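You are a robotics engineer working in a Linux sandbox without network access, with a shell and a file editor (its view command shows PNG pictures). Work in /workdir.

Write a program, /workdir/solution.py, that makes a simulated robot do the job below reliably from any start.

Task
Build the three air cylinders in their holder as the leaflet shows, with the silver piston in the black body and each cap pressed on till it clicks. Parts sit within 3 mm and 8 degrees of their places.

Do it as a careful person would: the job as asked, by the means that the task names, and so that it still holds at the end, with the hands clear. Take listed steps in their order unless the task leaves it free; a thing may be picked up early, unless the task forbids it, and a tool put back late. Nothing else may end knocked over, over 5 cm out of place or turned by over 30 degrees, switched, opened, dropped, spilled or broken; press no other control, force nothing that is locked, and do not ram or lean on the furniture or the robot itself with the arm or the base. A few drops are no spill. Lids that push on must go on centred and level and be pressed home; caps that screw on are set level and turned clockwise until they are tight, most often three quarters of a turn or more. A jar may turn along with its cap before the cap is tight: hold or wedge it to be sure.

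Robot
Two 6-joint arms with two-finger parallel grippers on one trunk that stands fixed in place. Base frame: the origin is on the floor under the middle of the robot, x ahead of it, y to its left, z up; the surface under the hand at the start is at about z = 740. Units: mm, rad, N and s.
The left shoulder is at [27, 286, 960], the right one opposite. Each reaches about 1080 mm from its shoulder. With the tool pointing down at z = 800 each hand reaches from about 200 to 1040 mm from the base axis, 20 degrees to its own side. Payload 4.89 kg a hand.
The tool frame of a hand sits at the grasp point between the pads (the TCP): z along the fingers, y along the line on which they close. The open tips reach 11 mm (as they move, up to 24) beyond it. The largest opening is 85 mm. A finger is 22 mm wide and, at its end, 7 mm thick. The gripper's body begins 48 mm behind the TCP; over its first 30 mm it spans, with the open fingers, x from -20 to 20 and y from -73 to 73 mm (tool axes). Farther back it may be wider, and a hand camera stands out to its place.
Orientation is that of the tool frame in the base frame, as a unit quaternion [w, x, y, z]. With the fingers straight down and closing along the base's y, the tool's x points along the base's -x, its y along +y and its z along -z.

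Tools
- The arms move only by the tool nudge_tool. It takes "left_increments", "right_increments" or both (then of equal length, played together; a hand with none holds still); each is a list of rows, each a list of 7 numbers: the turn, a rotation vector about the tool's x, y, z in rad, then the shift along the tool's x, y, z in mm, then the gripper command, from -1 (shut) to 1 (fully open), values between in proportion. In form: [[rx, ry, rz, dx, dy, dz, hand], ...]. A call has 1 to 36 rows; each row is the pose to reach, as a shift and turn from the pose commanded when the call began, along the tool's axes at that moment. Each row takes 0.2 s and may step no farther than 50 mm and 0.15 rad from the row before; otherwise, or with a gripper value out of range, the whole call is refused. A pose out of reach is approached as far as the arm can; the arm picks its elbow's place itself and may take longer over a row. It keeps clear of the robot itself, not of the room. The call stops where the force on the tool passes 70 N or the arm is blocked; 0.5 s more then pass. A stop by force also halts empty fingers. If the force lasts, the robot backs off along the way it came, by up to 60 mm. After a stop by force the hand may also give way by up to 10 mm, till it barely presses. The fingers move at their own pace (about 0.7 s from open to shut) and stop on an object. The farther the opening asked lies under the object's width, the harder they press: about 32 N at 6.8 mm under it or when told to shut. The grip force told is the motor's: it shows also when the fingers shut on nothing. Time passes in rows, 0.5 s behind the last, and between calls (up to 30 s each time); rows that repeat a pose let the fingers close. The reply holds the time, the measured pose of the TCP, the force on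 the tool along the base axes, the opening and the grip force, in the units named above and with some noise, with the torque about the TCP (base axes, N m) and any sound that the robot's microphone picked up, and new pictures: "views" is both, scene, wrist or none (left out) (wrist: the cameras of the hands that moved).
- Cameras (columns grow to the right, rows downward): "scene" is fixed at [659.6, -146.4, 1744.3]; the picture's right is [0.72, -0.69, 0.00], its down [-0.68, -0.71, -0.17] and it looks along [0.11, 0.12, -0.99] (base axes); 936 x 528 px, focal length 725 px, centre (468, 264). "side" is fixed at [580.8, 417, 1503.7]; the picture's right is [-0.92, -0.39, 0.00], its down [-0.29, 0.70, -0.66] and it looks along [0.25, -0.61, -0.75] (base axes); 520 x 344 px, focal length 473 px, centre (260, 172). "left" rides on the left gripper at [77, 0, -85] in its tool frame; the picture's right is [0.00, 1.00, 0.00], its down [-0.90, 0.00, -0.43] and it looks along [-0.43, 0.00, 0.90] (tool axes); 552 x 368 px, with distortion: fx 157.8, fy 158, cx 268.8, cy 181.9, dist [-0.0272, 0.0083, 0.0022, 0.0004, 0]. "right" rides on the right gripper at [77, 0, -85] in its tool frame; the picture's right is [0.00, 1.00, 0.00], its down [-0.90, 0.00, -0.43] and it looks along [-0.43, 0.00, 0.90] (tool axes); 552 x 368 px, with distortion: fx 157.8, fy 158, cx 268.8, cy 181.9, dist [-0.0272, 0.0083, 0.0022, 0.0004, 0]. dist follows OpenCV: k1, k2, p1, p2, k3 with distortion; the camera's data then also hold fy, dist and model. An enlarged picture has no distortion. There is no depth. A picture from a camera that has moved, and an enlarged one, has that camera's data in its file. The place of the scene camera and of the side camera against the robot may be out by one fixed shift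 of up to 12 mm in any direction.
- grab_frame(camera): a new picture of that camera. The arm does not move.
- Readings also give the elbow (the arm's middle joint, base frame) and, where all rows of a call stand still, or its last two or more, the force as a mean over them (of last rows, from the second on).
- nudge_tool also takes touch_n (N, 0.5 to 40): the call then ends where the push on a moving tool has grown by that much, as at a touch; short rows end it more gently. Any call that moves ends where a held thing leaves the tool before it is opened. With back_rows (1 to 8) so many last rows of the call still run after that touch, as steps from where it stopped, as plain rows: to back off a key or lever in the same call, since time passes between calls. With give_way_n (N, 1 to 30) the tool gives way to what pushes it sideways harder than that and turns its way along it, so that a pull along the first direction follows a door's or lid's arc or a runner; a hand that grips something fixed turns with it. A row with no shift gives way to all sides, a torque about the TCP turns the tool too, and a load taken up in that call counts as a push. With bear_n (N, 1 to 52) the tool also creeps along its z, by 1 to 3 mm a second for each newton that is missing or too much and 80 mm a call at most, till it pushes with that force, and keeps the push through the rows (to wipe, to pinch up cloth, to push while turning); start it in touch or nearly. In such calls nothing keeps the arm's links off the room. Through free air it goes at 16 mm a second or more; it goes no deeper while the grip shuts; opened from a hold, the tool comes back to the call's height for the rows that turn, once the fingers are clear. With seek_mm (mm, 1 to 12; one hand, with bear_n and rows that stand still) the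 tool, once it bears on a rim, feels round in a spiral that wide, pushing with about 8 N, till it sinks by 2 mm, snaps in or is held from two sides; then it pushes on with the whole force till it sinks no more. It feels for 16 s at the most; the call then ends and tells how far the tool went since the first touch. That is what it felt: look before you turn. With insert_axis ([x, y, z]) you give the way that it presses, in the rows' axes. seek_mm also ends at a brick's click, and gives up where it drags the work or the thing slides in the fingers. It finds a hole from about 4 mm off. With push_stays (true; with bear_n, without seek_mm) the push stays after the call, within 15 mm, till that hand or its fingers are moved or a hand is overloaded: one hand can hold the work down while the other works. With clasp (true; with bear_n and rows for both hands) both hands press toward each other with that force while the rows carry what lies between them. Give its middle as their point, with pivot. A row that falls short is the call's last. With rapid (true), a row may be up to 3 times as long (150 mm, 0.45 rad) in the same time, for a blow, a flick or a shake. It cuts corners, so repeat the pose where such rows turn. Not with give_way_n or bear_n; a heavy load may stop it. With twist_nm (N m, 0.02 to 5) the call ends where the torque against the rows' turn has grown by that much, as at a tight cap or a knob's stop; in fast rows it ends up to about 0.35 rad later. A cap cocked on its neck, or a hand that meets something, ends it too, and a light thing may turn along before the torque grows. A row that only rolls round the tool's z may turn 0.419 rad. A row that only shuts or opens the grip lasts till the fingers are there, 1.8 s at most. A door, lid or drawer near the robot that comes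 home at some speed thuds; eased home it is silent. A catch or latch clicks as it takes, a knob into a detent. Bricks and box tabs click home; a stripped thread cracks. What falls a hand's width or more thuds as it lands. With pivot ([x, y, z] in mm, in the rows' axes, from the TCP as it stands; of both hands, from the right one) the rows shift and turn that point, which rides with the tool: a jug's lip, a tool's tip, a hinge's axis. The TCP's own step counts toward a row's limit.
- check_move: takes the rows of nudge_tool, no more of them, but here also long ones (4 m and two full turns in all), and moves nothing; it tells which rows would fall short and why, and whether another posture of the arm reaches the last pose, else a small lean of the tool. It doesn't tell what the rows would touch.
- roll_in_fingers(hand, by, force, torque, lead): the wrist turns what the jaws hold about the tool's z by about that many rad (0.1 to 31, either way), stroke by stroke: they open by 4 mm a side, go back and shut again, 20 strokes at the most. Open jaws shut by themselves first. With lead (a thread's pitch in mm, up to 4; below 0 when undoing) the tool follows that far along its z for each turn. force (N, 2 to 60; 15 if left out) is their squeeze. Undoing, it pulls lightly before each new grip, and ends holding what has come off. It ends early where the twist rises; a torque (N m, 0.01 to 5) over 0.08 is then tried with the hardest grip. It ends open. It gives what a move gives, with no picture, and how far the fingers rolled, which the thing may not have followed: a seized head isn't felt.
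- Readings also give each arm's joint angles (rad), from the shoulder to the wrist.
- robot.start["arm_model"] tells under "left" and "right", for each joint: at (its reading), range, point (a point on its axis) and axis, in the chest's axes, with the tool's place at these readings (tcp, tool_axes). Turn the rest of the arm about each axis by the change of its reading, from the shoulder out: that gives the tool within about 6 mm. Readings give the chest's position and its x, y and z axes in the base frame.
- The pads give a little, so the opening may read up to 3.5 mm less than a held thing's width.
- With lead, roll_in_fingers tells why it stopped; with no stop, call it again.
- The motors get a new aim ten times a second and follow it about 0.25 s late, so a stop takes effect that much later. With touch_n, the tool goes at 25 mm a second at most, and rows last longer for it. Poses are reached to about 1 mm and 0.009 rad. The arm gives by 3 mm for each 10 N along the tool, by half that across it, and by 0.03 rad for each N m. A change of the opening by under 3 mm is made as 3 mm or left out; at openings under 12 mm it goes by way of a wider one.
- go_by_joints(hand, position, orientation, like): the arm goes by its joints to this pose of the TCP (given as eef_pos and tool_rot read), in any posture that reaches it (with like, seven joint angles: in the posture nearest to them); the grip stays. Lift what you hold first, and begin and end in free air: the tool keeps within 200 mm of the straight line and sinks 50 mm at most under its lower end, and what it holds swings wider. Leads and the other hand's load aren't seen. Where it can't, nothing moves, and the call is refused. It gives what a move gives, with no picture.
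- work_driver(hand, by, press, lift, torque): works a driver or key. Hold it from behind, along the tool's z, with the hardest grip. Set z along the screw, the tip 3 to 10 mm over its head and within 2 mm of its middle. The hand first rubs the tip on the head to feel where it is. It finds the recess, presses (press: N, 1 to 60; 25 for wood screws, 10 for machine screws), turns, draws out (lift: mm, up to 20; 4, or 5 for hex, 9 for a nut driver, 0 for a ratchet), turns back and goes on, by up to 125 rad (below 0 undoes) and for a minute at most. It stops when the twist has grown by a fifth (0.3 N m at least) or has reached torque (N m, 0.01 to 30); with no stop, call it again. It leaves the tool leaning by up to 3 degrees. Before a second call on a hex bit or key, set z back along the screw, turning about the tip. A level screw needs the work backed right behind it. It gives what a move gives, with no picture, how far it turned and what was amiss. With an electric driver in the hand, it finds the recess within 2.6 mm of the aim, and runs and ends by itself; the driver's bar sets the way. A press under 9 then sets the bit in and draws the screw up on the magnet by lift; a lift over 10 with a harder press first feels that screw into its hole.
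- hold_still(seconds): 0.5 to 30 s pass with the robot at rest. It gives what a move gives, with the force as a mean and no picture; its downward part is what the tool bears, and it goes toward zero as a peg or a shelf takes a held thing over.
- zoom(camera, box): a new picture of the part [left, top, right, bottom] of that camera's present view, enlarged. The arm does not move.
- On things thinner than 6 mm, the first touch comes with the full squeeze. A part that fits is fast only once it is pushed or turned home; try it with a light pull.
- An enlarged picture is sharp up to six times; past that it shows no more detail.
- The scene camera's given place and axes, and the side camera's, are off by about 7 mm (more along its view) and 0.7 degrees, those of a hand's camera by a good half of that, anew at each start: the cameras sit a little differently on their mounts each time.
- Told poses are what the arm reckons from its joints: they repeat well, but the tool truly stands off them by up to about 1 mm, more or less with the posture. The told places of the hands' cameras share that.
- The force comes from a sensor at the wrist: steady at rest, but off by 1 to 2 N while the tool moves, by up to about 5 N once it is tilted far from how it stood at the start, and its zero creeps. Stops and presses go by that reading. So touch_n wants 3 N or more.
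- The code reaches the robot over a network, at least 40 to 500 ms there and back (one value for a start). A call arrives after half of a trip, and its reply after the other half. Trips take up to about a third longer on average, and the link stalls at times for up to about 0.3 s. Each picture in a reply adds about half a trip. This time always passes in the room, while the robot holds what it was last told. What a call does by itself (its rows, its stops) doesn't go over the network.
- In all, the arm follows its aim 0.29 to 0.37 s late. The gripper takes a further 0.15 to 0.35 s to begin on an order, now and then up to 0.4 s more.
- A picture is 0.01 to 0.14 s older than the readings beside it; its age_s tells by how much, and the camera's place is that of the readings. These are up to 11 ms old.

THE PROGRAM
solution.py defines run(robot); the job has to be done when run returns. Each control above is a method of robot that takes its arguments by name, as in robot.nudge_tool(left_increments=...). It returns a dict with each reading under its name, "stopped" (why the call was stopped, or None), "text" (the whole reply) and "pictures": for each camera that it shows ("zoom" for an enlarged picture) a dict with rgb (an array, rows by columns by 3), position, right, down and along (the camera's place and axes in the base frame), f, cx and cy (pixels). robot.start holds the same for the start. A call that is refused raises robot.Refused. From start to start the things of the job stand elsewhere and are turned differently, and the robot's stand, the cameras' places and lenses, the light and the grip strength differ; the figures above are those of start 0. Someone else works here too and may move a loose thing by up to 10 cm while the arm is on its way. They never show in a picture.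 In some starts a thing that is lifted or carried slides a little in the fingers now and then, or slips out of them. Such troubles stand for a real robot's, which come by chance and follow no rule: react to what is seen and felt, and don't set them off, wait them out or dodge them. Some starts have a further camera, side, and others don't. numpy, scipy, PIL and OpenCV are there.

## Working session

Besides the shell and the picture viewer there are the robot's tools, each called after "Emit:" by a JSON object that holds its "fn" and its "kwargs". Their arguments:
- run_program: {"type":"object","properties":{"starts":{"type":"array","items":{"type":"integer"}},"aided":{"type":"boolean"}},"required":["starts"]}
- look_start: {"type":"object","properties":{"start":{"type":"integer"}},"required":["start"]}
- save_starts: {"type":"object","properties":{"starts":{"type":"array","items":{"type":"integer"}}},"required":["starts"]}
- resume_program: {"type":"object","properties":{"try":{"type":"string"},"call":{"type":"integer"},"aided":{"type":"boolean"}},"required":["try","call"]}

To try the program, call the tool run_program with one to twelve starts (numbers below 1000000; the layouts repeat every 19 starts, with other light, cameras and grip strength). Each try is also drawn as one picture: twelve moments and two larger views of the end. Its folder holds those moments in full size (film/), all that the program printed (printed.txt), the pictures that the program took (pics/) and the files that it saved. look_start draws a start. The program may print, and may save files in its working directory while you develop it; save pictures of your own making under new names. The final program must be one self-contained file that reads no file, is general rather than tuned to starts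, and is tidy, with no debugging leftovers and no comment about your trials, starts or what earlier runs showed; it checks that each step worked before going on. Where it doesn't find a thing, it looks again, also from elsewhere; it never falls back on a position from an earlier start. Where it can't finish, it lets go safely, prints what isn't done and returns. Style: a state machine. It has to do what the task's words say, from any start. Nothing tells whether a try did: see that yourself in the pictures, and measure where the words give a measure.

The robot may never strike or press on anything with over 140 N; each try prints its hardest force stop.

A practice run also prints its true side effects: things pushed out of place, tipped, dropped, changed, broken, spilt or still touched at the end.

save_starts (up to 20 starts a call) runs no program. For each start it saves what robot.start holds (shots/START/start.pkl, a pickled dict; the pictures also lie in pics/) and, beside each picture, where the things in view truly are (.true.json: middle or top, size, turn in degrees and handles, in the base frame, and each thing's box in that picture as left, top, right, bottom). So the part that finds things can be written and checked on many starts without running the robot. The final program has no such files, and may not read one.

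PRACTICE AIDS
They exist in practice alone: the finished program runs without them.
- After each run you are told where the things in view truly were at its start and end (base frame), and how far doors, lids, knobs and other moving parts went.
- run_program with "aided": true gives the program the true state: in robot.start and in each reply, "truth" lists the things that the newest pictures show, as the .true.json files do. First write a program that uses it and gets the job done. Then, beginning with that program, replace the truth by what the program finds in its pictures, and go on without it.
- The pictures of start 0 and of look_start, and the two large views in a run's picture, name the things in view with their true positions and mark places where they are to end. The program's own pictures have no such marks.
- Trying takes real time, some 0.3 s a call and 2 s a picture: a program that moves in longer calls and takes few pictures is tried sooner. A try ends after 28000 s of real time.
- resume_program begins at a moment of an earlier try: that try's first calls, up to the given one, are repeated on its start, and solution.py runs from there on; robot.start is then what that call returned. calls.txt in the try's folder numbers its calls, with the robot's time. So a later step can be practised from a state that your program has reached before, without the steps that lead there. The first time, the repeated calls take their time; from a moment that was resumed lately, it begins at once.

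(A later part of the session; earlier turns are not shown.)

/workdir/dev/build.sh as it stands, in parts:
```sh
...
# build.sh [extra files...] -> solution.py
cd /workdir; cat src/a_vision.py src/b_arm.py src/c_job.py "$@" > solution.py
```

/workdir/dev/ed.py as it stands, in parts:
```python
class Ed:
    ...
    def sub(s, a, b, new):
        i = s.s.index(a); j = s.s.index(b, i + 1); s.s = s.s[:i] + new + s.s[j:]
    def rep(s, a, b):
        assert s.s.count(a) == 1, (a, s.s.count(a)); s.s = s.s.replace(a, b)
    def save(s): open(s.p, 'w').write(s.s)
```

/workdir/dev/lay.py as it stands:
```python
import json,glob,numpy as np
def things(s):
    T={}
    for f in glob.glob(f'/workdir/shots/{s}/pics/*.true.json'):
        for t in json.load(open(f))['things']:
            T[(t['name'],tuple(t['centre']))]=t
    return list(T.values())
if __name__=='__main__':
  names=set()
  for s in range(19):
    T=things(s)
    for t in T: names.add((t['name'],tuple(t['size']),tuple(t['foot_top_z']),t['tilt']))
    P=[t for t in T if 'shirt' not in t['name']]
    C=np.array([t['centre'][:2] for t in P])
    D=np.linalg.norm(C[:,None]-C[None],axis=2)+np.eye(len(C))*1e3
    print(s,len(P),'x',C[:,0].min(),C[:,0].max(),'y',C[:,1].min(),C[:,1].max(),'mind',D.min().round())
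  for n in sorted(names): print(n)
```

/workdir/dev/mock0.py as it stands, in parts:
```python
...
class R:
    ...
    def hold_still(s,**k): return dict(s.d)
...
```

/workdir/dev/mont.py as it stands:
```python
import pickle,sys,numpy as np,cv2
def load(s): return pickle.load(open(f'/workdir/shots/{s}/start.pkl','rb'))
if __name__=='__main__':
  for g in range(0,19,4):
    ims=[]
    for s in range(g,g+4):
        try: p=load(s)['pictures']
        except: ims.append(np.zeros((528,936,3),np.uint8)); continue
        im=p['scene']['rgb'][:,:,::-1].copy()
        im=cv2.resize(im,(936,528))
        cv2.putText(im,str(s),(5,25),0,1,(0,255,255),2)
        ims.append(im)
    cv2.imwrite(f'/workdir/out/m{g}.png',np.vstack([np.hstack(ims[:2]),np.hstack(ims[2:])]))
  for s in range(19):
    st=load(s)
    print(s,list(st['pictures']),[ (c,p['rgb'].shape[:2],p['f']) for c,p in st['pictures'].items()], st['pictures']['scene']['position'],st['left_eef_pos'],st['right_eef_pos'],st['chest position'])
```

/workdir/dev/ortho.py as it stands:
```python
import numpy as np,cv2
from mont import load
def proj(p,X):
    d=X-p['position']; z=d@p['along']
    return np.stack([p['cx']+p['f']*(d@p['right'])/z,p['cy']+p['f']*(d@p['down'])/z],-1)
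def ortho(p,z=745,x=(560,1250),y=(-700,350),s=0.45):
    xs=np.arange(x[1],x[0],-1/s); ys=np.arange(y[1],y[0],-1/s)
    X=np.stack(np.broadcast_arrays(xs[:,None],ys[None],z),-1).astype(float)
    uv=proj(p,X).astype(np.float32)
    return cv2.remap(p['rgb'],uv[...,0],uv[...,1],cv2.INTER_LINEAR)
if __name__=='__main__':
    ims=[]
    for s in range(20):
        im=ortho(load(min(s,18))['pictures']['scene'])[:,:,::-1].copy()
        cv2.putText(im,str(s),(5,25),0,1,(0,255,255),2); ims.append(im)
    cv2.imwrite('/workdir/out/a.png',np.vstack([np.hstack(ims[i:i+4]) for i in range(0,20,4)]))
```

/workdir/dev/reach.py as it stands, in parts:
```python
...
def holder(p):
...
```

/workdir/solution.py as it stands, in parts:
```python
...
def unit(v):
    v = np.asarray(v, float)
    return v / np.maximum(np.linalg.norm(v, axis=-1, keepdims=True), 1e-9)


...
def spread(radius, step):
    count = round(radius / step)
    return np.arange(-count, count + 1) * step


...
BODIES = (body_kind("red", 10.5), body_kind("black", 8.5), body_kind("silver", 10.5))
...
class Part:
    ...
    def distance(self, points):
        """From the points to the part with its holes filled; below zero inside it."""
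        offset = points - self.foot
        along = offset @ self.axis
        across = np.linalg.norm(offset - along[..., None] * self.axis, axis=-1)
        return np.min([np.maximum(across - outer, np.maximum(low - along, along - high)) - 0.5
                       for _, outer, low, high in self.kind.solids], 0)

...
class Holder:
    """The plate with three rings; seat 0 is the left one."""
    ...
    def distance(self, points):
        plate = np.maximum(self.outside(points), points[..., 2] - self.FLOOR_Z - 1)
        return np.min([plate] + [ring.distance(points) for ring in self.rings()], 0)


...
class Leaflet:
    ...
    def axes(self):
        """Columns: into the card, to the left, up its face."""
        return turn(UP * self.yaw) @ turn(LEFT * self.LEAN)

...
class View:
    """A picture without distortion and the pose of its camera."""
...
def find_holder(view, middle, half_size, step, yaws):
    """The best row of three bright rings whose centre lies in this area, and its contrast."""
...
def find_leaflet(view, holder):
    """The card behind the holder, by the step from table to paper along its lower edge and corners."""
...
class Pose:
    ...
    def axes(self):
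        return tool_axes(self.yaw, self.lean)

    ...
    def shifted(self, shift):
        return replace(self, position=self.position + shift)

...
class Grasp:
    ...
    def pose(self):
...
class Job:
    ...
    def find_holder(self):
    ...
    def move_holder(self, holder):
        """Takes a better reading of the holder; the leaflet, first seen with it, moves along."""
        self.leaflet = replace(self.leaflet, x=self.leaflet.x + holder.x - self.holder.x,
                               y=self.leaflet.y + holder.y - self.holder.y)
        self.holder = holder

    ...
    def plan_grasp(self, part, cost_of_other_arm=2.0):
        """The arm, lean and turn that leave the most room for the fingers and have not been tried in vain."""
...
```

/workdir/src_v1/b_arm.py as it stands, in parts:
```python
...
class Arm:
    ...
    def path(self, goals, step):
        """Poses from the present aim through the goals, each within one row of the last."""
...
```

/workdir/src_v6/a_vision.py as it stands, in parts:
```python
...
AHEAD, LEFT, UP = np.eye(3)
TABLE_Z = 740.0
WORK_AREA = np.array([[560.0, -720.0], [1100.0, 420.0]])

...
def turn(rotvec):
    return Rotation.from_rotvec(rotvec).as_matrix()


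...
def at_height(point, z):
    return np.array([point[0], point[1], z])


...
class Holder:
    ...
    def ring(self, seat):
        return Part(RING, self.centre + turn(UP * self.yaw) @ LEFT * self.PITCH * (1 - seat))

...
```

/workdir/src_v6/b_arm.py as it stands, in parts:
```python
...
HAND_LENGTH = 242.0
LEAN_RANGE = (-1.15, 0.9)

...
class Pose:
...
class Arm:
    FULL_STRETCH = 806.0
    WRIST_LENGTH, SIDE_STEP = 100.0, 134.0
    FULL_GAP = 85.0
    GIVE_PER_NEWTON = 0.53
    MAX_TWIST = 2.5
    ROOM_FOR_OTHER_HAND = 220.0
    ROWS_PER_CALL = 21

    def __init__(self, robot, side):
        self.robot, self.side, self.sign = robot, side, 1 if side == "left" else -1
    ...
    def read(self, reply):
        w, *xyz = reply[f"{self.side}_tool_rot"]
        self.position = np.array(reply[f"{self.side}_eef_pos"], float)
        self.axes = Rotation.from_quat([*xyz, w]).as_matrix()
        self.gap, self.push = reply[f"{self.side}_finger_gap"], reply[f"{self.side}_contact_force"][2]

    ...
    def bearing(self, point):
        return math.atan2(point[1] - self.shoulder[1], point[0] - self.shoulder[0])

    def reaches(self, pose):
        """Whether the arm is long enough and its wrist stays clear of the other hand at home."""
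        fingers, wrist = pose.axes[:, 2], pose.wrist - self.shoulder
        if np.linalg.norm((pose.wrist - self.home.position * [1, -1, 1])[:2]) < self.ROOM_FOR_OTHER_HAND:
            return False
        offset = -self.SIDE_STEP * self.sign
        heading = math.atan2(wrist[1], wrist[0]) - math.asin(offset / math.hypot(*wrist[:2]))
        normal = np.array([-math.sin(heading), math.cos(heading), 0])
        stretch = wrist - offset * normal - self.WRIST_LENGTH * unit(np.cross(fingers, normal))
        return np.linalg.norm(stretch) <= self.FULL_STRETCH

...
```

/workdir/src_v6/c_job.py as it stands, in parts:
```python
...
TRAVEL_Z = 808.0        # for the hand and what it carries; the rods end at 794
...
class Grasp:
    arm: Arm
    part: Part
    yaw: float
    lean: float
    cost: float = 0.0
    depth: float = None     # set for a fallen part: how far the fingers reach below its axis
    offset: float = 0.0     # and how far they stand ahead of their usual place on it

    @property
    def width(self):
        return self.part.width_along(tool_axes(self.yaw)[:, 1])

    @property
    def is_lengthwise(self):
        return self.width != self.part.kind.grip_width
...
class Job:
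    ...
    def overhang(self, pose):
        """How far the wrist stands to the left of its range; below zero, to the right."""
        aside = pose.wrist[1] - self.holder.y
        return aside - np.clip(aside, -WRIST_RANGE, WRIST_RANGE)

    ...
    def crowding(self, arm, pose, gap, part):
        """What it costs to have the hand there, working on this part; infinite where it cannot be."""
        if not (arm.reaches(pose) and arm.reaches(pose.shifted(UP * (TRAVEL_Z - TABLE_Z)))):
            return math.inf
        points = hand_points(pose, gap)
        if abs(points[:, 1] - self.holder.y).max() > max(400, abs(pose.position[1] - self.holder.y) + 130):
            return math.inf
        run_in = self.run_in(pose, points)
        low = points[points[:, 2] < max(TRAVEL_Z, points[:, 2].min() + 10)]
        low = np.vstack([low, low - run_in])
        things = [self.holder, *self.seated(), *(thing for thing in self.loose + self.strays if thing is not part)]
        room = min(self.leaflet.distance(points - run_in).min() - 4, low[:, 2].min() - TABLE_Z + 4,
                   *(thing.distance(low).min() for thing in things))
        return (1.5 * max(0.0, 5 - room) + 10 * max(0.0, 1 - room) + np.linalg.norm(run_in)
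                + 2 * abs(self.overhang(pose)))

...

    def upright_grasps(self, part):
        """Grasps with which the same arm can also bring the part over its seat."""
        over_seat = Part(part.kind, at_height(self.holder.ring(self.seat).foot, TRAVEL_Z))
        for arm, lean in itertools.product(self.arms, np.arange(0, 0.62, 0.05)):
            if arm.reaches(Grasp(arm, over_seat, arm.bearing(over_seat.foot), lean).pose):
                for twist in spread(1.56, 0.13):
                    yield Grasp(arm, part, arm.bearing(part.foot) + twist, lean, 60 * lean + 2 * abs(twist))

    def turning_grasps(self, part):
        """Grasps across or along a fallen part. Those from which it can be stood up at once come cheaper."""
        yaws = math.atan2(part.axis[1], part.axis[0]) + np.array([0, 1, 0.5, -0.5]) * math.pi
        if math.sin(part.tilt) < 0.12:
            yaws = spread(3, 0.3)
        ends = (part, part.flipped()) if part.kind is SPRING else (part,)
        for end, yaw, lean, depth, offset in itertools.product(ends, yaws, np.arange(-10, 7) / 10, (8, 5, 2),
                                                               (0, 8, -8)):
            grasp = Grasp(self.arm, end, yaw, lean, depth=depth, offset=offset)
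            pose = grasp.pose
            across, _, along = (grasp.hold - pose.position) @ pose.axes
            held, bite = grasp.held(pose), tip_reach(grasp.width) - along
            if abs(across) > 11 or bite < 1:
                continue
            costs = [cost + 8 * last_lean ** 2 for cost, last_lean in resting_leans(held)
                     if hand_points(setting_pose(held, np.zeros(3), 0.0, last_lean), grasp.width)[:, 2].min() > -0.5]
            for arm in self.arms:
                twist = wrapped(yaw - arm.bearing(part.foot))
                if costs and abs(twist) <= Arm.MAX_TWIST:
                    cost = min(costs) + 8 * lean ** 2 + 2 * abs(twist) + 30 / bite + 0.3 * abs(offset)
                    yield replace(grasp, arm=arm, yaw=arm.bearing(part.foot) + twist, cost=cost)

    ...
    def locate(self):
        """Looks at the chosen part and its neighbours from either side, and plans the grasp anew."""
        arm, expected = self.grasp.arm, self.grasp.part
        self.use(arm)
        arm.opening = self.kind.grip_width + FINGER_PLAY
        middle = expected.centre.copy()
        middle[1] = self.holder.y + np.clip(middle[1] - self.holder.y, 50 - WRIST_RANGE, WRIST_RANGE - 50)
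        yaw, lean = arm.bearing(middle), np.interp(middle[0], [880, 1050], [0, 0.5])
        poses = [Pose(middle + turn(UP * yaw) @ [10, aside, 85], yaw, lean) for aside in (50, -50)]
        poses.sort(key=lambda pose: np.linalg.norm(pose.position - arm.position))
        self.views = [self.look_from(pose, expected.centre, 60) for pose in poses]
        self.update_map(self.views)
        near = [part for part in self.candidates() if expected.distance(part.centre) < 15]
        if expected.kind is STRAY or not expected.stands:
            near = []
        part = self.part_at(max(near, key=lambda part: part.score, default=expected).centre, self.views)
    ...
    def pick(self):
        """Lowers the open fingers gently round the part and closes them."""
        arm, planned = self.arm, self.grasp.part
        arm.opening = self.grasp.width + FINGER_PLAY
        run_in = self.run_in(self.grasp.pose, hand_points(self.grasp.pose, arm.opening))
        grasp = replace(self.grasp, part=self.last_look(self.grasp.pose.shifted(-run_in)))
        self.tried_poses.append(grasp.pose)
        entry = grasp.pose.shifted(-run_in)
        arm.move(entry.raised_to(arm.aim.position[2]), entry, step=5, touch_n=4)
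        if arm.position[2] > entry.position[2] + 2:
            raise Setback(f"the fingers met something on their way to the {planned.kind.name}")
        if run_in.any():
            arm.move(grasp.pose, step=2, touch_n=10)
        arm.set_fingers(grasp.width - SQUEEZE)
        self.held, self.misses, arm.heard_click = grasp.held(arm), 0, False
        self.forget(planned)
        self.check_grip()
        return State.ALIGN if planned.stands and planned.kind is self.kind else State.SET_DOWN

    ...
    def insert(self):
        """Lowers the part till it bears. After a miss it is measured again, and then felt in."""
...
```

Emit:
{"fn": "run_program", "kwargs": {"starts": [100,101,102,103,104,105,106,107,108,109]}}

```text
start 100: the simulator could not run this start; take another

start 101: the program ran to its end; ended at 826 s after 386 calls; force stops 0; side effects: none; picture: runs/024_start101/film.png
truly, at the start (base frame, mm): red cylinder body middle [760.0, -66.0, 752.0], turned -57.0 degrees; black piston middle [795.0, 80.0, 760.0], turned 24.0 degrees; return spring middle [729.0, 231.0, 748.0], turned -84.0 degrees; black cylinder body middle [783.0, 152.0, 752.0], turned 14.0 degrees; silver piston middle [889.0, -86.0, 760.0], turned -166.0 degrees; return spring middle [931.0, -70.0, 748.0], turned 60.0 degrees; silver cylinder body middle [745.0, -144.0, 752.0], turned -31.0 degrees; black piston middle [686.0, -216.0, 760.0], turned 63.0 degrees; return spring middle [665.0, 45.0, 748.0], turned -14.0 degrees; blue cylinder cap middle [892.0, -287.0, 747.0], turned -49.0 degrees; blue cylinder cap middle [685.0, -316.0, 747.0], turned 50.0 degrees; blue cylinder cap middle [634.0, -114.0, 747.0], turned -179.0 degrees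; folded teal t-shirt middle [796.0, 499.0, 792.0], turned -90.0 degrees; folded teal t-shirt middle [804.0, 499.0, 771.0], turned -89.0 degrees; folded teal t-shirt middle [792.0, 504.0, 750.0], turned -91.0 degrees
truly, at the end (base frame, mm): red cylinder body middle [840.0, 10.0, 762.0], turned -9.0 degrees; black piston middle [840.0, 11.0, 774.0], turned 19.0 degrees; return spring middle [840.0, 10.0, 768.0], turned -106.0 degrees; black cylinder body middle [839.0, -60.0, 762.0], turned 3.0 degrees; silver piston middle [839.0, -60.0, 774.0], turned -163.0 degrees; return spring middle [841.0, -131.0, 768.0], turned 54.0 degrees; silver cylinder body middle [841.0, -131.0, 762.0], turned -35.0 degrees; black piston middle [841.0, -131.0, 774.0], turned 62.0 degrees; return spring middle [840.0, -60.0, 768.0], turned -10.0 degrees; blue cylinder cap middle [839.0, -60.0, 779.0], turned -33.0 degrees; blue cylinder cap middle [841.0, -131.0, 779.0], turned 59.0 degrees; blue cylinder cap middle [840.0, 10.0, 779.0], turned -178.0 degrees
All three cylinders are built, and each cap clicked.

start 102: the program ran to its end; ended at 611 s after 271 calls; force stops 0; side effects: none; picture: runs/024_start102/film.png
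truly, at the start (base frame, mm): red cylinder body middle [899.0, 103.0, 752.0], turned -99.0 degrees; black piston middle [777.0, 36.0, 760.0], turned 41.0 degrees; return spring middle [920.0, 247.0, 748.0], turned -43.0 degrees; black cylinder body middle [845.0, 227.0, 752.0], turned -35.0 degrees; silver piston middle [896.0, 154.0, 760.0], turned 159.0 degrees; return spring middle [679.0, -75.0, 748.0], turned -22.0 degrees; silver cylinder body middle [742.0, 156.0, 752.0], turned -33.0 degrees; black piston middle [666.0, -247.0, 760.0], turned 97.0 degrees; return spring middle [777.0, -1.0, 748.0], turned 89.0 degrees; blue cylinder cap middle [663.0, 129.0, 747.0], turned 155.0 degrees; blue cylinder cap middle [782.0, -168.0, 747.0], turned 155.0 degrees; blue cylinder cap middle [935.0, 40.0, 747.0], turned 103.0 degrees; folded teal t-shirt middle [796.0, 549.0, 792.0], turned -90.0 degrees; folded teal t-shirt middle [804.0, 549.0, 771.0], turned -89.0 degrees; folded teal t-shirt middle [792.0, 554.0, 750.0], turned -91.0 degrees
truly, at the end (base frame, mm): red cylinder body middle [839.0, 60.0, 762.0], turned -132.0 degrees; black piston middle [839.0, -80.0, 774.0], turned 37.0 degrees; return spring middle [840.0, -11.0, 768.0], turned -70.0 degrees; black cylinder body middle [840.0, -11.0, 762.0], turned -41.0 degrees; silver piston middle [840.0, -11.0, 774.0], turned 147.0 degrees; return spring middle [839.0, 60.0, 768.0], turned -9.0 degrees; silver cylinder body middle [839.0, -80.0, 762.0], turned -44.0 degrees; black piston middle [839.0, 59.0, 774.0], turned 120.0 degrees; return spring middle [839.0, -80.0, 768.0], turned 105.0 degrees; blue cylinder cap middle [839.0, 60.0, 779.0], turned 156.0 degrees; blue cylinder cap middle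 [840.0, -11.0, 779.0], turned 162.0 degrees; blue cylinder cap middle [839.0, -80.0, 779.0], turned 102.0 degrees
Setback in pick: the black body is no longer where it was
All three cylinders are built, and each cap clicked.

start 103: the program ran to its end; ended at 1260 s after 534 calls; force stops 0; side effects: cyl cap on the floor; picture: runs/024_start103/film.png
truly, at the start (base frame, mm): red cylinder body middle [769.0, 12.0, 752.0], turned 91.0 degrees; black piston middle [631.0, -66.0, 760.0], turned -112.0 degrees; return spring middle [774.0, -285.0, 748.0], turned 138.0 degrees; black cylinder body middle [702.0, -126.0, 752.0], turned 76.0 degrees; silver piston middle [637.0, -17.0, 760.0], turned -100.0 degrees; return spring middle [855.0, -337.0, 748.0], turned 149.0 degrees; silver cylinder body middle [766.0, -56.0, 752.0], turned 71.0 degrees; black piston middle [917.0, -289.0, 760.0], turned -103.0 degrees; return spring middle [725.0, -192.0, 748.0], turned 65.0 degrees; blue cylinder cap middle [1008.0, 96.0, 747.0], turned 29.0 degrees; blue cylinder cap middle [799.0, -381.0, 747.0], turned 8.0 degrees; blue cylinder cap middle [708.0, -357.0, 747.0], turned -136.0 degrees; folded teal t-shirt middle [796.0, 399.0, 792.0], turned -90.0 degrees
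truly, at the end (base frame, mm): red cylinder body middle [840.0, -91.0, 762.0], turned 84.0 degrees; black piston middle [840.0, -91.0, 774.0], turned -119.0 degrees; return spring middle [840.0, -90.0, 768.0], turned 152.0 degrees; black cylinder body middle [840.0, -160.0, 762.0], turned 72.0 degrees; silver piston middle [840.0, -160.0, 774.0], turned -116.0 degrees; return spring middle [840.0, -160.0, 768.0], turned 69.0 degrees; silver cylinder body middle [840.0, -230.0, 762.0], turned 57.0 degrees; black piston middle [840.0, -230.0, 774.0], turned -99.0 degrees; return spring middle [840.0, -230.0, 768.0], turned 49.0 degrees; blue cylinder cap middle [251.0, -55.0, 20.0], turned 136.0 degrees; blue cylinder cap middle [840.0, -91.0, 779.0], turned 28.0 degrees; blue cylinder cap middle [840.0, -160.0, 779.0], turned -123.0 degrees; folded teal t-shirt middle [796.0, 399.0, 792.0], turned -90.0 degrees
Setback in align: stopped in row 7 (right hand): the held thing left the tool; the commanded pose is now the measured one
Setback in align: stopped in row 5 (right hand): the held thing left the tool; the commanded pose is now the measured one
Setback in align: stopped in row 10 (left hand): the held thing left the tool; the commanded pose is now the measured one
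Setback in choose: no cap is within sight and reach
Setback in choose: no cap is within sight and reach
Setback in choose: no cap is within sight and reach
Not done: cap of the right cylinder.

start 104: the simulator could not run this start; take another

start 105: the simulator could not run this start; take another

start 106: the program ran to its end; ended at 574 s after 261 calls; force stops 0; side effects: none; picture: runs/024_start106/film.png
truly, at the start (base frame, mm): red cylinder body middle [753.0, -29.0, 752.0], turned -22.0 degrees; black piston middle [910.0, -246.0, 760.0], turned 27.0 degrees; return spring middle [834.0, 10.0, 748.0], turned -15.0 degrees; black cylinder body middle [900.0, -20.0, 752.0], turned 170.0 degrees; silver piston middle [702.0, 53.0, 760.0], turned 58.0 degrees; return spring middle [725.0, -210.0, 748.0], turned 43.0 degrees; silver cylinder body middle [805.0, -349.0, 752.0], turned -98.0 degrees; black piston middle [747.0, -173.0, 760.0], turned -95.0 degrees; return spring middle [752.0, -336.0, 748.0], turned 117.0 degrees; blue cylinder cap middle [720.0, 101.0, 747.0], turned -90.0 degrees; blue cylinder cap middle [1007.0, -411.0, 747.0], turned -77.0 degrees; blue cylinder cap middle [676.0, -219.0, 747.0], turned 169.0 degrees
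truly, at the end (base frame, mm): red cylinder body middle [839.0, -90.0, 762.0], turned -29.0 degrees; black piston middle [839.0, -89.0, 774.0], turned 38.0 degrees; return spring middle [840.0, -230.0, 768.0], turned -47.0 degrees; black cylinder body middle [840.0, -160.0, 762.0], turned 163.0 degrees; silver piston middle [840.0, -160.0, 774.0], turned 40.0 degrees; return spring middle [839.0, -89.0, 768.0], turned 56.0 degrees; silver cylinder body middle [839.0, -230.0, 762.0], turned -88.0 degrees; black piston middle [839.0, -230.0, 774.0], turned -100.0 degrees; return spring middle [840.0, -159.0, 768.0], turned 124.0 degrees; blue cylinder cap middle [839.0, -90.0, 779.0], turned -105.0 degrees; blue cylinder cap middle [839.0, -230.0, 779.0], turned -61.0 degrees; blue cylinder cap middle [840.0, -160.0, 779.0], turned -174.0 degrees; folded teal t-shirt middle [796.0, 399.0, 792.0], turned -90.0 degrees
Setback in pick: the cap is no longer where it was
All three cylinders are built, and each cap clicked.

start 107: the program ran to its end; ended at 561 s after 290 calls; force stops 0; side effects: none; picture: runs/024_start107/film.png
truly, at the start (base frame, mm): red cylinder body middle [899.0, -124.0, 752.0], turned 148.0 degrees; black piston middle [681.0, 125.0, 760.0], turned -90.0 degrees; return spring middle [668.0, -76.0, 748.0], turned 104.0 degrees; black cylinder body middle [921.0, -22.0, 752.0], turned -177.0 degrees; silver piston middle [743.0, -101.0, 760.0], turned -48.0 degrees; return spring middle [764.0, -336.0, 748.0], turned 111.0 degrees; silver cylinder body middle [710.0, -217.0, 752.0], turned -98.0 degrees; black piston middle [943.0, -374.0, 760.0], turned -81.0 degrees; return spring middle [787.0, -256.0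, 748.0], turned -10.0 degrees; blue cylinder cap middle [667.0, -9.0, 747.0], turned 11.0 degrees; blue cylinder cap middle [913.0, -454.0, 747.0], turned -44.0 degrees; blue cylinder cap middle [686.0, -299.0, 747.0], turned 118.0 degrees; folded teal t-shirt middle [796.0, 399.0, 792.0], turned -90.0 degrees; folded teal t-shirt middle [803.0, 399.0, 771.0], turned -89.0 degrees; folded teal t-shirt middle [791.0, 404.0, 750.0], turned -91.0 degrees
truly, at the end (base frame, mm): red cylinder body middle [840.0, -90.0, 762.0], turned 165.0 degrees; black piston middle [840.0, -231.0, 774.0], turned -118.0 degrees; return spring middle [840.0, -160.0, 768.0], turned 94.0 degrees; black cylinder body middle [840.0, -159.0, 762.0], turned -151.0 degrees; silver piston middle [840.0, -159.0, 774.0], turned -55.0 degrees; return spring middle [840.0, -90.0, 768.0], turned 133.0 degrees; silver cylinder body middle [840.0, -231.0, 762.0], turned -127.0 degrees; black piston middle [840.0, -90.0, 774.0], turned -61.0 degrees; return spring middle [840.0, -231.0, 768.0], turned 13.0 degrees; blue cylinder cap middle [840.0, -159.0, 779.0], turned -4.0 degrees; blue cylinder cap middle [840.0, -90.0, 779.0], turned -20.0 degrees; blue cylinder cap middle [840.0, -231.0, 779.0], turned 120.0 degrees; folded teal t-shirt middle [796.0, 399.0, 792.0], turned -90.0 degrees
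Setback in align: stopped in row 5 (right hand): the held thing left the tool; the commanded pose is now the measured one
Setback in insert: the silver body is not in the fingers
All three cylinders are built, and each cap clicked.

start 108: the program ran to its end; ended at 1235 s after 378 calls; force stops 0; side effects: none; picture: runs/024_start108/film.png
truly, at the start (base frame, mm): red cylinder body middle [992.0, 96.0, 752.0], turned 21.0 degrees; black piston middle [904.0, -152.0, 760.0], turned -136.0 degrees; return spring middle [843.0, 65.0, 748.0], turned 31.0 degrees; black cylinder body middle [718.0, 136.0, 752.0], turned 43.0 degrees; silver piston middle [780.0, 41.0, 760.0], turned -60.0 degrees; return spring middle [780.0, -486.0, 748.0], turned 85.0 degrees; silver cylinder body middle [729.0, -177.0, 752.0], turned 26.0 degrees; black piston middle [833.0, -327.0, 760.0], turned -149.0 degrees; return spring middle [823.0, 14.0, 748.0], turned -81.0 degrees; blue cylinder cap middle [887.0, 130.0, 747.0], turned -77.0 degrees; blue cylinder cap middle [763.0, -544.0, 747.0], turned -31.0 degrees; blue cylinder cap middle [754.0, -76.0, 747.0], turned -86.0 degrees; folded teal t-shirt middle [796.0, 399.0, 792.0], turned -90.0 degrees; folded teal t-shirt middle [804.0, 399.0, 771.0], turned -89.0 degrees; folded teal t-shirt middle [792.0, 404.0, 750.0], turned -91.0 degrees
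truly, at the end (base frame, mm): red cylinder body middle [1091.0, 90.0, 752.0], turned 27.0 degrees; black piston middle [839.0, -230.0, 774.0], turned -138.0 degrees; return spring middle [843.0, 65.0, 748.0], turned 31.0 degrees; black cylinder body middle [840.0, -160.0, 762.0], turned 21.0 degrees; silver piston middle [840.0, -160.0, 774.0], turned -75.0 degrees; return spring middle [840.0, -230.0, 768.0], turned 116.0 degrees; silver cylinder body middle [840.0, -229.0, 762.0], turned 21.0 degrees; black piston middle [833.0, -327.0, 760.0], turned -149.0 degrees; return spring middle [840.0, -159.0, 768.0], turned -86.0 degrees; blue cylinder cap middle [887.0, 130.0, 747.0], turned -77.0 degrees; blue cylinder cap middle [840.0, -160.0, 779.0], turned -2.0 degrees; blue cylinder cap middle [840.0, -229.0, 779.0], turned -98.0 degrees; folded teal t-shirt middle [796.0, 399.0, 792.0], turned -90.0 degrees
Setback in pick: the red body is no longer where it was
Setback in choose: no red body is within sight and reach
Setback in choose: no red body is within sight and reach
Setback in choose: no red body is within sight and reach
Not done: red body of the left cylinder.
Not done: black piston of the left cylinder.
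Not done: spring of the left cylinder.
Not done: cap of the left cylinder.

start 109: the simulator could not run this start; take another
```

```bash
cd /workdir; ls runs/ | grep 024; for s in 100 104 105 109; do ls runs/024_start$s 2>/dev/null | tr '\n' ' '; tail -2 runs/024_start$s/calls.txt 2>/dev/null; done; ls -la --time-style=full-iso runs/024_start10[1-8]/film.png | cut -c30-; ls runs/024_start108/pics | head -5;  ls runs/024_start108/pics | wc -l; ls runs/024_start103 runs/024_start103/film; free -m
```

```text
024_start101
024_start102
024_start103
024_start106
024_start107
024_start108
089 1970-01-01 00:00:00.000000000 +0000 runs/024_start101/film.png
433 1970-01-01 00:00:00.000000000 +0000 runs/024_start102/film.png
147 1970-01-01 00:00:00.000000000 +0000 runs/024_start103/film.png
282 1970-01-01 00:00:00.000000000 +0000 runs/024_start106/film.png
237 1970-01-01 00:00:00.000000000 +0000 runs/024_start107/film.png
544 1970-01-01 00:00:00.000000000 +0000 runs/024_start108/film.png
000_left.json
000_left.png
000_right.json
000_right.png
000_scene.json
378
runs/024_start103:
calls.txt
film
film.png
pics
printed.txt
solution.py

runs/024_start103/film:
00_0s.png
01_35s.png
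02_83s.png
03_133s.png
04_199s.png
05_310s.png
06_424s.png
07_675s.png
08_799s.png
09_902s.png
10_1124s.png
11_1260s.png
               total        used        free      shared  buff/cache   available
Mem:            3984         345        3453          13         433        3639
Swap:              0           0           0
```

View /workdir/runs/024_start108/film.png

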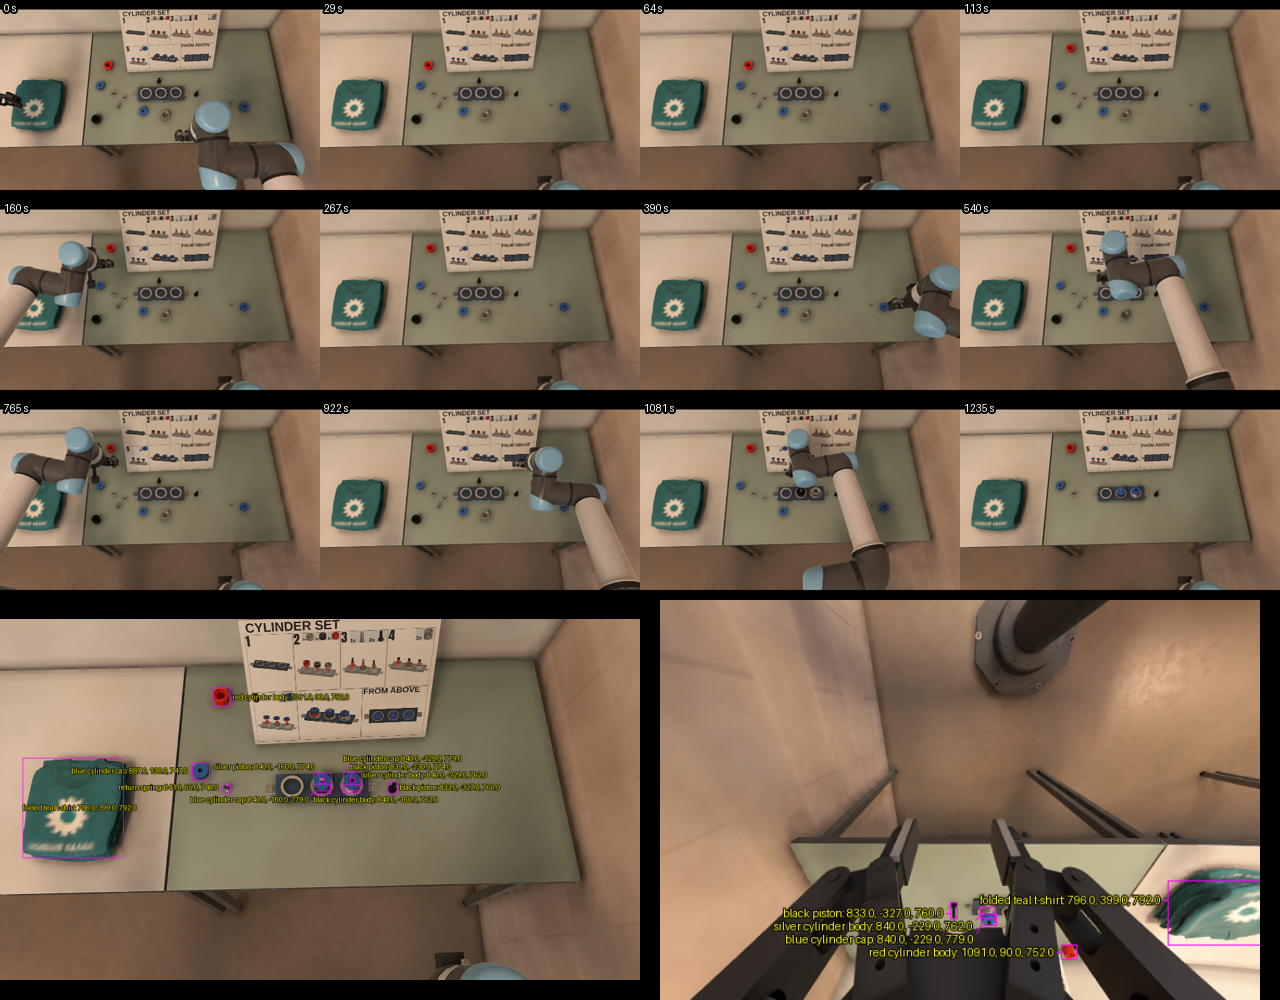

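Emit:
{"fn": "save_starts", "kwargs": {"starts": [108]}}

```text
shots/108: start.pkl, pics/000_scene.true.json, pics/000_right.true.json, pics/000_left.true.json, pics/000_side.true.json
```

```bash
cd /workdir; cat > dev/q16.py <<'EOF'
from logs import *
import solution as S, json, glob, types
np.set_printoptions(suppress=True,precision=2)
st=pickle.load(open('/workdir/shots/108/start.pkl','rb'))
def load(f):
    p=json.load(open(f)); p['rgb']=cv2.imread(f[:-5]+'.png')[...,::-1].copy(); return p
fs=sorted(glob.glob('/workdir/runs/024_start108/pics/*.json')); 
sc=[f for f in fs if f.endswith('scene.json')]; print([f.split('/')[-1] for f in sc])
v=S.View(load(sc[1])); h,_=S.find_holder(v,np.array([830,-150]),np.array([200,490]),2,S.spread(0.5,0.035)); lf=S.find_leaflet(v,h)
job=S.Job(types.SimpleNamespace(start=st)); job.holder,job.leaflet=h,lf; job.move_holder(S.Holder(840,-160,h.yaw)); print(job.holder,job.leaflet)
for x in (1040,1070,1091,1110,1130,1150):
    print(x,end=': ')
    for y in (150,120,90,70,-390,-420,-480):
        g=job.plan_grasp(S.Part(S.BODIES[0],np.array([x,y,740.]),None,1.0)); print(y,g and '%s l%.2f y%.1f c%.0f'%(g.arm.side[0],g.lean,g.yaw,g.cost),end=' | ')
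    print()
print(job.leaflet.distance(np.array([1091,90,752.])))
EOF
cd dev; python3 q16.py
```

```text
['000_scene.json', '004_scene.json', '034_scene.json', '068_scene.json', '151_scene.json', '221_scene.json']
Holder(x=840, y=-160, yaw=np.float64(0.0)) Leaflet(x=np.float64(967.0), y=np.float64(-220.0), yaw=np.float64(0.02))
1040: 150 l l0.50 y-0.3 c30 | 120 l l0.50 y-0.3 c30 | 90 l l0.55 y-0.3 c33 | 70 l l0.60 y-0.3 c36 | -390 r l0.50 y0.8 c414 | -420 r l0.45 y0.7 c371 | -480 r l0.45 y0.6 c123 | 
1070: 150 None | 120 None | 90 None | 70 None | -390 r l0.55 y0.7 c671 | -420 r l0.50 y0.5 c503 | -480 r l0.60 y0.5 c160 | 
1091: 150 None | 120 None | 90 None | 70 None | -390 r l0.60 y0.4 c845 | -420 r l0.60 y0.4 c558 | -480 r l0.60 y0.3 c271 | 
1110: 150 None | 120 None | 90 None | 70 None | -390 None | -420 None | -480 None | 
1130: 150 None | 120 None | 90 None | 70 None | -390 None | -420 None | -480 None | 
1150: 150 None | 120 None | 90 None | 70 None | -390 None | -420 None | -480 None | 
97.45816739666583
```

```bash
cd /workdir; cat > /tmp/e.py <<'EOF'
import sys; sys.path.insert(0,'dev')
from ed import Ed
e=Ed('a_vision.py')
e.rep("[1100.0, 420.0]","[1160.0, 420.0]")
e.save()
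e=Ed('b_arm.py')
e.rep("LEAN_RANGE = (-1.15, 0.9)","LEAN_RANGE = (-1.15, 1.15)")
e.save()
e=Ed('c_job.py')
e.sub("    def upright_grasps(self, part):","    def turning_grasps",'''    def upright_grasps(self, part):
        """Grasps on a standing part. One that will not do at the seat can still bring the part nearer."""
        over_seat = Part(part.kind, at_height(self.holder.ring(self.seat).foot, TRAVEL_Z))
        for arm, lean in itertools.product(self.arms, np.arange(0, 1.12, 0.05)):
            direct = lean < 0.62 and arm.reaches(Grasp(arm, over_seat, arm.bearing(over_seat.foot), lean).pose)
            for twist in spread(1.56, 0.13):
                cost = 60 * lean + 2 * abs(twist) + (0 if direct else 100)
                yield Grasp(arm, part, arm.bearing(part.foot) + twist, lean, cost, direct)

''')
e.rep("""    cost: float = 0.0
""","""    cost: float = 0.0
    direct: bool = False    # whether the part can go to its seat in this grasp
""")
e.rep("State.ALIGN if planned.stands and planned.kind is self.kind","State.ALIGN if grasp.direct and planned.kind is self.kind")
e.rep("np.interp(middle[0], [880, 1050], [0, 0.5])","np.interp(middle[0], [880, 1135], [0, 0.75])")
e.save()
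EOF
python3 /tmp/e.py; sh dev/build.sh; cd dev; time python3 q16.py | tail -8
```

```text
Holder(x=840, y=-160, yaw=np.float64(0.0)) Leaflet(x=np.float64(967.0), y=np.float64(-220.0), yaw=np.float64(0.02))
1040: 150 l l0.50 y-0.3 c30 | 120 l l0.50 y-0.3 c30 | 90 l l0.55 y-0.3 c33 | 70 l l0.60 y-0.3 c36 | -390 r l0.50 y0.8 c414 | -420 r l0.45 y0.7 c371 | -480 r l0.45 y0.6 c123 | 
1070: 150 l l0.65 y-0.3 c139 | 120 l l0.70 y-0.3 c142 | 90 l l0.80 y-0.3 c148 | 70 l l0.85 y-0.3 c151 | -390 r l0.55 y0.7 c671 | -420 r l0.50 y0.5 c503 | -480 r l0.60 y0.5 c160 | 
1091: 150 l l0.80 y-0.3 c148 | 120 l l0.95 y-0.3 c184 | 90 None | 70 None | -390 r l0.60 y0.4 c845 | -420 r l0.60 y0.4 c558 | -480 r l0.60 y0.3 c271 | 
1110: 150 None | 120 None | 90 None | 70 None | -390 r l0.75 y0.4 c990 | -420 r l0.85 y0.4 c732 | -480 r l0.95 y0.3 c311 | 
1130: 150 None | 120 None | 90 None | 70 None | -390 r l0.95 y0.3 c1048 | -420 r l1.00 y0.3 c918 | -480 r l1.00 y0.2 c382 | 
1150: 150 None | 120 None | 90 None | 70 None | -390 None | -420 None | -480 None | 
97.45816739666583
real	0m18.662s
user	0m18.578s
sys	0m0.160s
```

```bash
cd /workdir; cat > dev/q17.py <<'EOF'
from logs import *
import solution as S, types, math
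np.set_printoptions(suppress=True,precision=2,linewidth=200)
st=pickle.load(open('/workdir/shots/108/start.pkl','rb'))
job=S.Job(types.SimpleNamespace(start=st)); print([a.shoulder for a in job.arms], st['chest axes'])
m=st['arm_model']['left']; print(np.array(m['point']),m['range'])
def stretch(self,pose):
    fingers, wrist = pose.axes[:, 2], pose.wrist - self.shoulder
    offset = -self.SIDE_STEP * self.sign
    heading = math.atan2(wrist[1], wrist[0]) - math.asin(offset / math.hypot(*wrist[:2]))
    normal = np.array([-math.sin(heading), math.cos(heading), 0])
    return np.linalg.norm(wrist - offset * normal - self.WRIST_LENGTH * S.unit(np.cross(fingers, normal)))
p=S.Part(S.BODIES[0],np.array([1091,90,740.]))
for a in job.arms:
  print(a.side,a.bearing(p.foot))
  for lean in (.4,.6,.8,1,1.1,1.2,1.3,1.4):
    print(lean,np.array([[stretch(a,g.pose),stretch(a,g.pose.shifted(S.UP*68))] for tw in (-.6,-.3,-.13,0,.13,.3,.6) for g in [S.Grasp(a,p,a.bearing(p.foot)+tw,lean)]]).round().ravel())
EOF
cd dev; python3 q17.py; cat reach.py | head -40
```

```text
[array([ 59.9, 420. , 960. ]), array([  59.9, -420. ,  960. ])] [[1.0, -0.0004, 0.0], [0.0004, 1.0, 0.0], [0.0, 0.0, 1.0]]
[[ 60.  420.    0. ]
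 [ 76.4 283.    0. ]
 [ 76.4 283.    0. ]
 [194.8 429.  403. ]
 [576.1 474.5 324.4]
 [591.2 348.4 324.4]
 [690.4 360.2 224.3]] [[-2.96706, 2.96706], [-1.65806, 1.95477], [0.0, 0.0], [0.03491, 2.86234], [-1.15192, 4.76475], [-2.96706, 2.96706], [-3.05433, 3.05433]]
left -0.30974517204309093
0.4 [896. 900. 884. 887. 881. 884. 881. 883. 882. 884. 885. 888. 898. 901.]
0.6 [866. 867. 850. 850. 846. 845. 845. 845. 847. 846. 852. 852. 871. 871.]
0.8 [846. 843. 827. 823. 822. 818. 822. 817. 824. 820. 831. 827. 854. 850.]
1 [840. 832. 819. 810. 813. 804. 812. 803. 815. 806. 824. 815. 851. 843.]
1.1 [843. 833. 820. 810. 814. 803. 813. 802. 816. 805. 825. 814. 855. 845.]
1.2 [851. 839. 826. 813. 819. 806. 818. 804. 821. 807. 831. 818. 863. 850.]
1.3 [865. 850. 836. 821. 828. 812. 826. 810. 829. 814. 840. 824. 874. 860.]
1.4 [882. 866. 850. 832. 840. 822. 838. 820. 841. 823. 852. 835. 889. 872.]
right 0.45933226373303665
0.4 [966. 969. 954. 956. 950. 952. 949. 951. 949. 952. 953. 955. 965. 968.]
0.6 [939. 939. 921. 920. 915. 915. 913. 913. 914. 914. 918. 918. 934. 935.]
0.8 [922. 918. 899. 895. 892. 888. 890. 886. 890. 886. 895. 891. 914. 911.]
1 [918. 911. 891. 883. 882. 874. 880. 872. 881. 872. 886. 879. 908. 901.]
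1.1 [922. 912. 892. 882. 883. 873. 880. 870. 881. 871. 888. 878. 911. 902.]
1.2 [929. 918. 897. 885. 887. 875. 885. 872. 886. 873. 893. 881. 919. 907.]
1.3 [940. 926. 906. 891. 895. 881. 892. 878. 894. 880. 902. 888. 931. 918.]
1.4 [954. 939. 917. 901. 907. 890. 904. 887. 906. 889. 915. 899. 948. 933.]
import numpy as np,cv2
from mont import load
from lay import things
from ortho import proj
def holder(p):
    xs=np.arange(560,1100,2.); ys=np.arange(-600,400,2.)
    X=np.stack(np.broadcast_arrays(xs[:,None],ys[None],757),-1).astype(float)
    uv=proj(p,X).astype(np.float32)
    g=np.log(cv2.remap(p['rgb'][...,0],uv[...,0],uv[...,1],cv2.INTER_LINEAR,borderMode=cv2.BORDER_REPLICATE).astype(np.float32)+10)
    r=2*np.hypot(*np.mgrid[-17:18,-17:18])
    def m(a,b): k=((r>=a)&(r<b)).astype(np.float32); return cv2.filter2D(g,-1,k/k.sum())
    s=m(21.5,26.5)-np.maximum(m(0,18),m(29,33))
    best=(0,)
    for a in np.radians(np.arange(-30,31,2)):
        d=35*np.array([np.cos(a),-np.sin(a)])
        sh=lambda d:cv2.warpAffine(s,np.float32([[1,0,d[0]],[0,1,d[1]]]),s.shape[::-1])
        t=np.minimum(s,np.minimum(sh(d),sh(-d))); i,j=np.unravel_index(t.argmax(),t.shape)
        if t[i,j]>best[0]: best=(t[i,j],xs[i],ys[j],np.degrees(a))
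    return best
def lean(P,side,z=775):
    r=np.sqrt((P[0]-60)**2+(P[1]-420*side)**2-134**2)
    for a in range(0,60):
        t=np.radians(a); w=np.array([r-242*np.sin(t)-100*np.cos(t),z+242*np.cos(t)-100*np.sin(t)-960])
        if np.hypot(*w)<805: return a
    return 99
if __name__=='__main__':
  for s in range(19):
    h=holder(load(s)['pictures']['scene'])
    print(s,np.round(h,2),'seats R',[lean((h[1],h[2]+d),-1,840) for d in (70,0,-70)],'L',[lean((h[1],h[2]+d),1,840) for d in (70,0,-70)],
      [(t['name'][:3]+t['name'].split()[-1][:3],lean(t['centre'],-1,820),lean(t['centre'],1,820)) for t in things(s) if 'shirt' not in t['name'] and lean(t['centre'],-1,820)>0])
```

```bash
cd /workdir; cat > /tmp/e.py <<'EOF'
import sys; sys.path.insert(0,'dev')
from ed import Ed
e=Ed('b_arm.py')
e.rep("    FULL_STRETCH = 806.0\n","    FULL_STRETCH, REACH_MARGIN = 814.0, 8.0\n")
e.rep('''    def reaches(self, pose):
        """Whether the arm is long enough and its wrist stays clear of the other hand at home."""
''','''    def reaches(self, pose):
        return self.spare_reach(pose) >= self.REACH_MARGIN

    def spare_reach(self, pose):
        """How much farther the arm could stretch; not at all where its wrist meets the other hand at home."""
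''')
e.rep("""ROOM_FOR_OTHER_HAND:
            return False
""","""ROOM_FOR_OTHER_HAND:
            return -math.inf
""")
e.rep("return np.linalg.norm(stretch) <= self.FULL_STRETCH","return self.FULL_STRETCH - np.linalg.norm(stretch)")
e.save()
e=Ed('c_job.py')
e.rep("""        if not (arm.reaches(pose) and arm.reaches(pose.shifted(UP * (TRAVEL_Z - TABLE_Z)))):
            return math.inf
""","""        spare = min(arm.spare_reach(pose), arm.spare_reach(pose.shifted(UP * (TRAVEL_Z - TABLE_Z))))
        if spare < 0:
            return math.inf
        strain = 300 - 10 * spare if spare < Arm.REACH_MARGIN else 0
""")
e.rep("+ 2 * abs(self.overhang(pose)))","+ 2 * abs(self.overhang(pose)) + strain)")
e.save()
EOF
python3 /tmp/e.py; sh dev/build.sh; sed -n 56,70p runs/024_start108/calls.txt | tr '\n' ';'; cd dev; python3 q16.py | tail -7 | cut -c1-110
python3 - <<'EOF'
import pickle, numpy as np
st=pickle.load(open('/workdir/shots/108/start.pkl','rb'))
def plain(x):
    if isinstance(x,dict): return {k:plain(v) for k,v in x.items() if k not in('rgb','text','truth')}
    if isinstance(x,(list,tuple,np.ndarray)): return [plain(v) for v in x]
    return x.item() if isinstance(x,np.generic) else x
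open('/workdir/dev/resume.py','w').write('''

_START = %r
def _make(spy):
    now = spy.start; spy.start = _START
    for p in _START['pictures'].values(): p['rgb'] = np.zeros((368, 552, 3), np.uint8)
    job = Job(spy)
    r = spy.hold_still(seconds=0.5)
    for arm in job.arms:
        arm.read(r); y, z = arm.axes[:, 1], arm.axes[:, 2]; yaw = math.atan2(-y[0], y[1])
        arm.aim = Pose(arm.position, yaw, math.atan2(z @ turn(UP * yaw) @ AHEAD, -z[2])); arm.aim_axes = arm.axes
        arm.opening = min(85, arm.gap)
    job.arm = max(job.arms, key=lambda arm: np.linalg.norm(arm.position - arm.home.position))
    job.steps = job.steps[:1]; job.lookouts = []; job.doubt_map = lambda *a: None; job.setbacks = 8
    return job
''' % (plain(st),))
EOF
cd ..; sed -i 's/; job.lookouts = \[\]; job.doubt_map = lambda \*a: None; job.setbacks = 8/; globals().update(MAX_SETBACKS=3, LOOKOUTS=[])/' dev/resume.py; sh dev/build.sh dev/wrap.py dev/resume.py
```

```text
56 120.7 s zoom;57 122.5 s zoom;58 124.2 s zoom;59 128.1 s zoom;60 133.7 s zoom;61 136.7 s zoom;62 137.4 s zoom;63 139.9 s zoom;64 144.4 s zoom;65 146.3 s zoom;66 146.8 s zoom;67 147.9 s zoom;68 151.0 s zoom;69 160.3 s nudge_tool;70 160.4 s zoom;1040: 150 l l0.50 y-0.3 c30 | 120 l l0.50 y-0.3 c30 | 90 l l0.55 y-0.3 c33 | 70 l l0.60 y-0.3 c36 | -390 r l0.
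1070: 150 l l0.65 y-0.3 c139 | 120 l l0.70 y-0.3 c142 | 90 l l0.80 y-0.3 c148 | 70 l l0.85 y-0.3 c151 | -390 r
1091: 150 l l0.80 y-0.3 c148 | 120 l l0.95 y-0.3 c184 | 90 l l0.95 y-0.3 c475 | 70 None | -390 r l0.60 y0.4 c8
1110: 150 l l1.00 y-0.3 c561 | 120 None | 90 None | 70 None | -390 r l0.75 y0.4 c990 | -420 r l0.85 y0.4 c732 
1130: 150 None | 120 None | 90 None | 70 None | -390 r l0.95 y0.3 c1048 | -420 r l1.00 y0.3 c918 | -480 r l1.0
1150: 150 None | 120 None | 90 None | 70 None | -390 None | -420 None | -480 None | 
97.45816739666583
```

```bash
cd /workdir; sed -n 44,54p runs/024_start108/calls.txt | tr '\n' ';'
```

```text
44 95.2 s nudge_tool;45 95.2 s zoom;46 97.3 s nudge_tool;47 97.4 s zoom;48 106.7 s nudge_tool;49 106.9 s zoom;50 108.4 s nudge_tool;51 113.4 s nudge_tool;52 113.5 s grab_frame;53 113.7 s zoom;54 114.7 s zoom;
```

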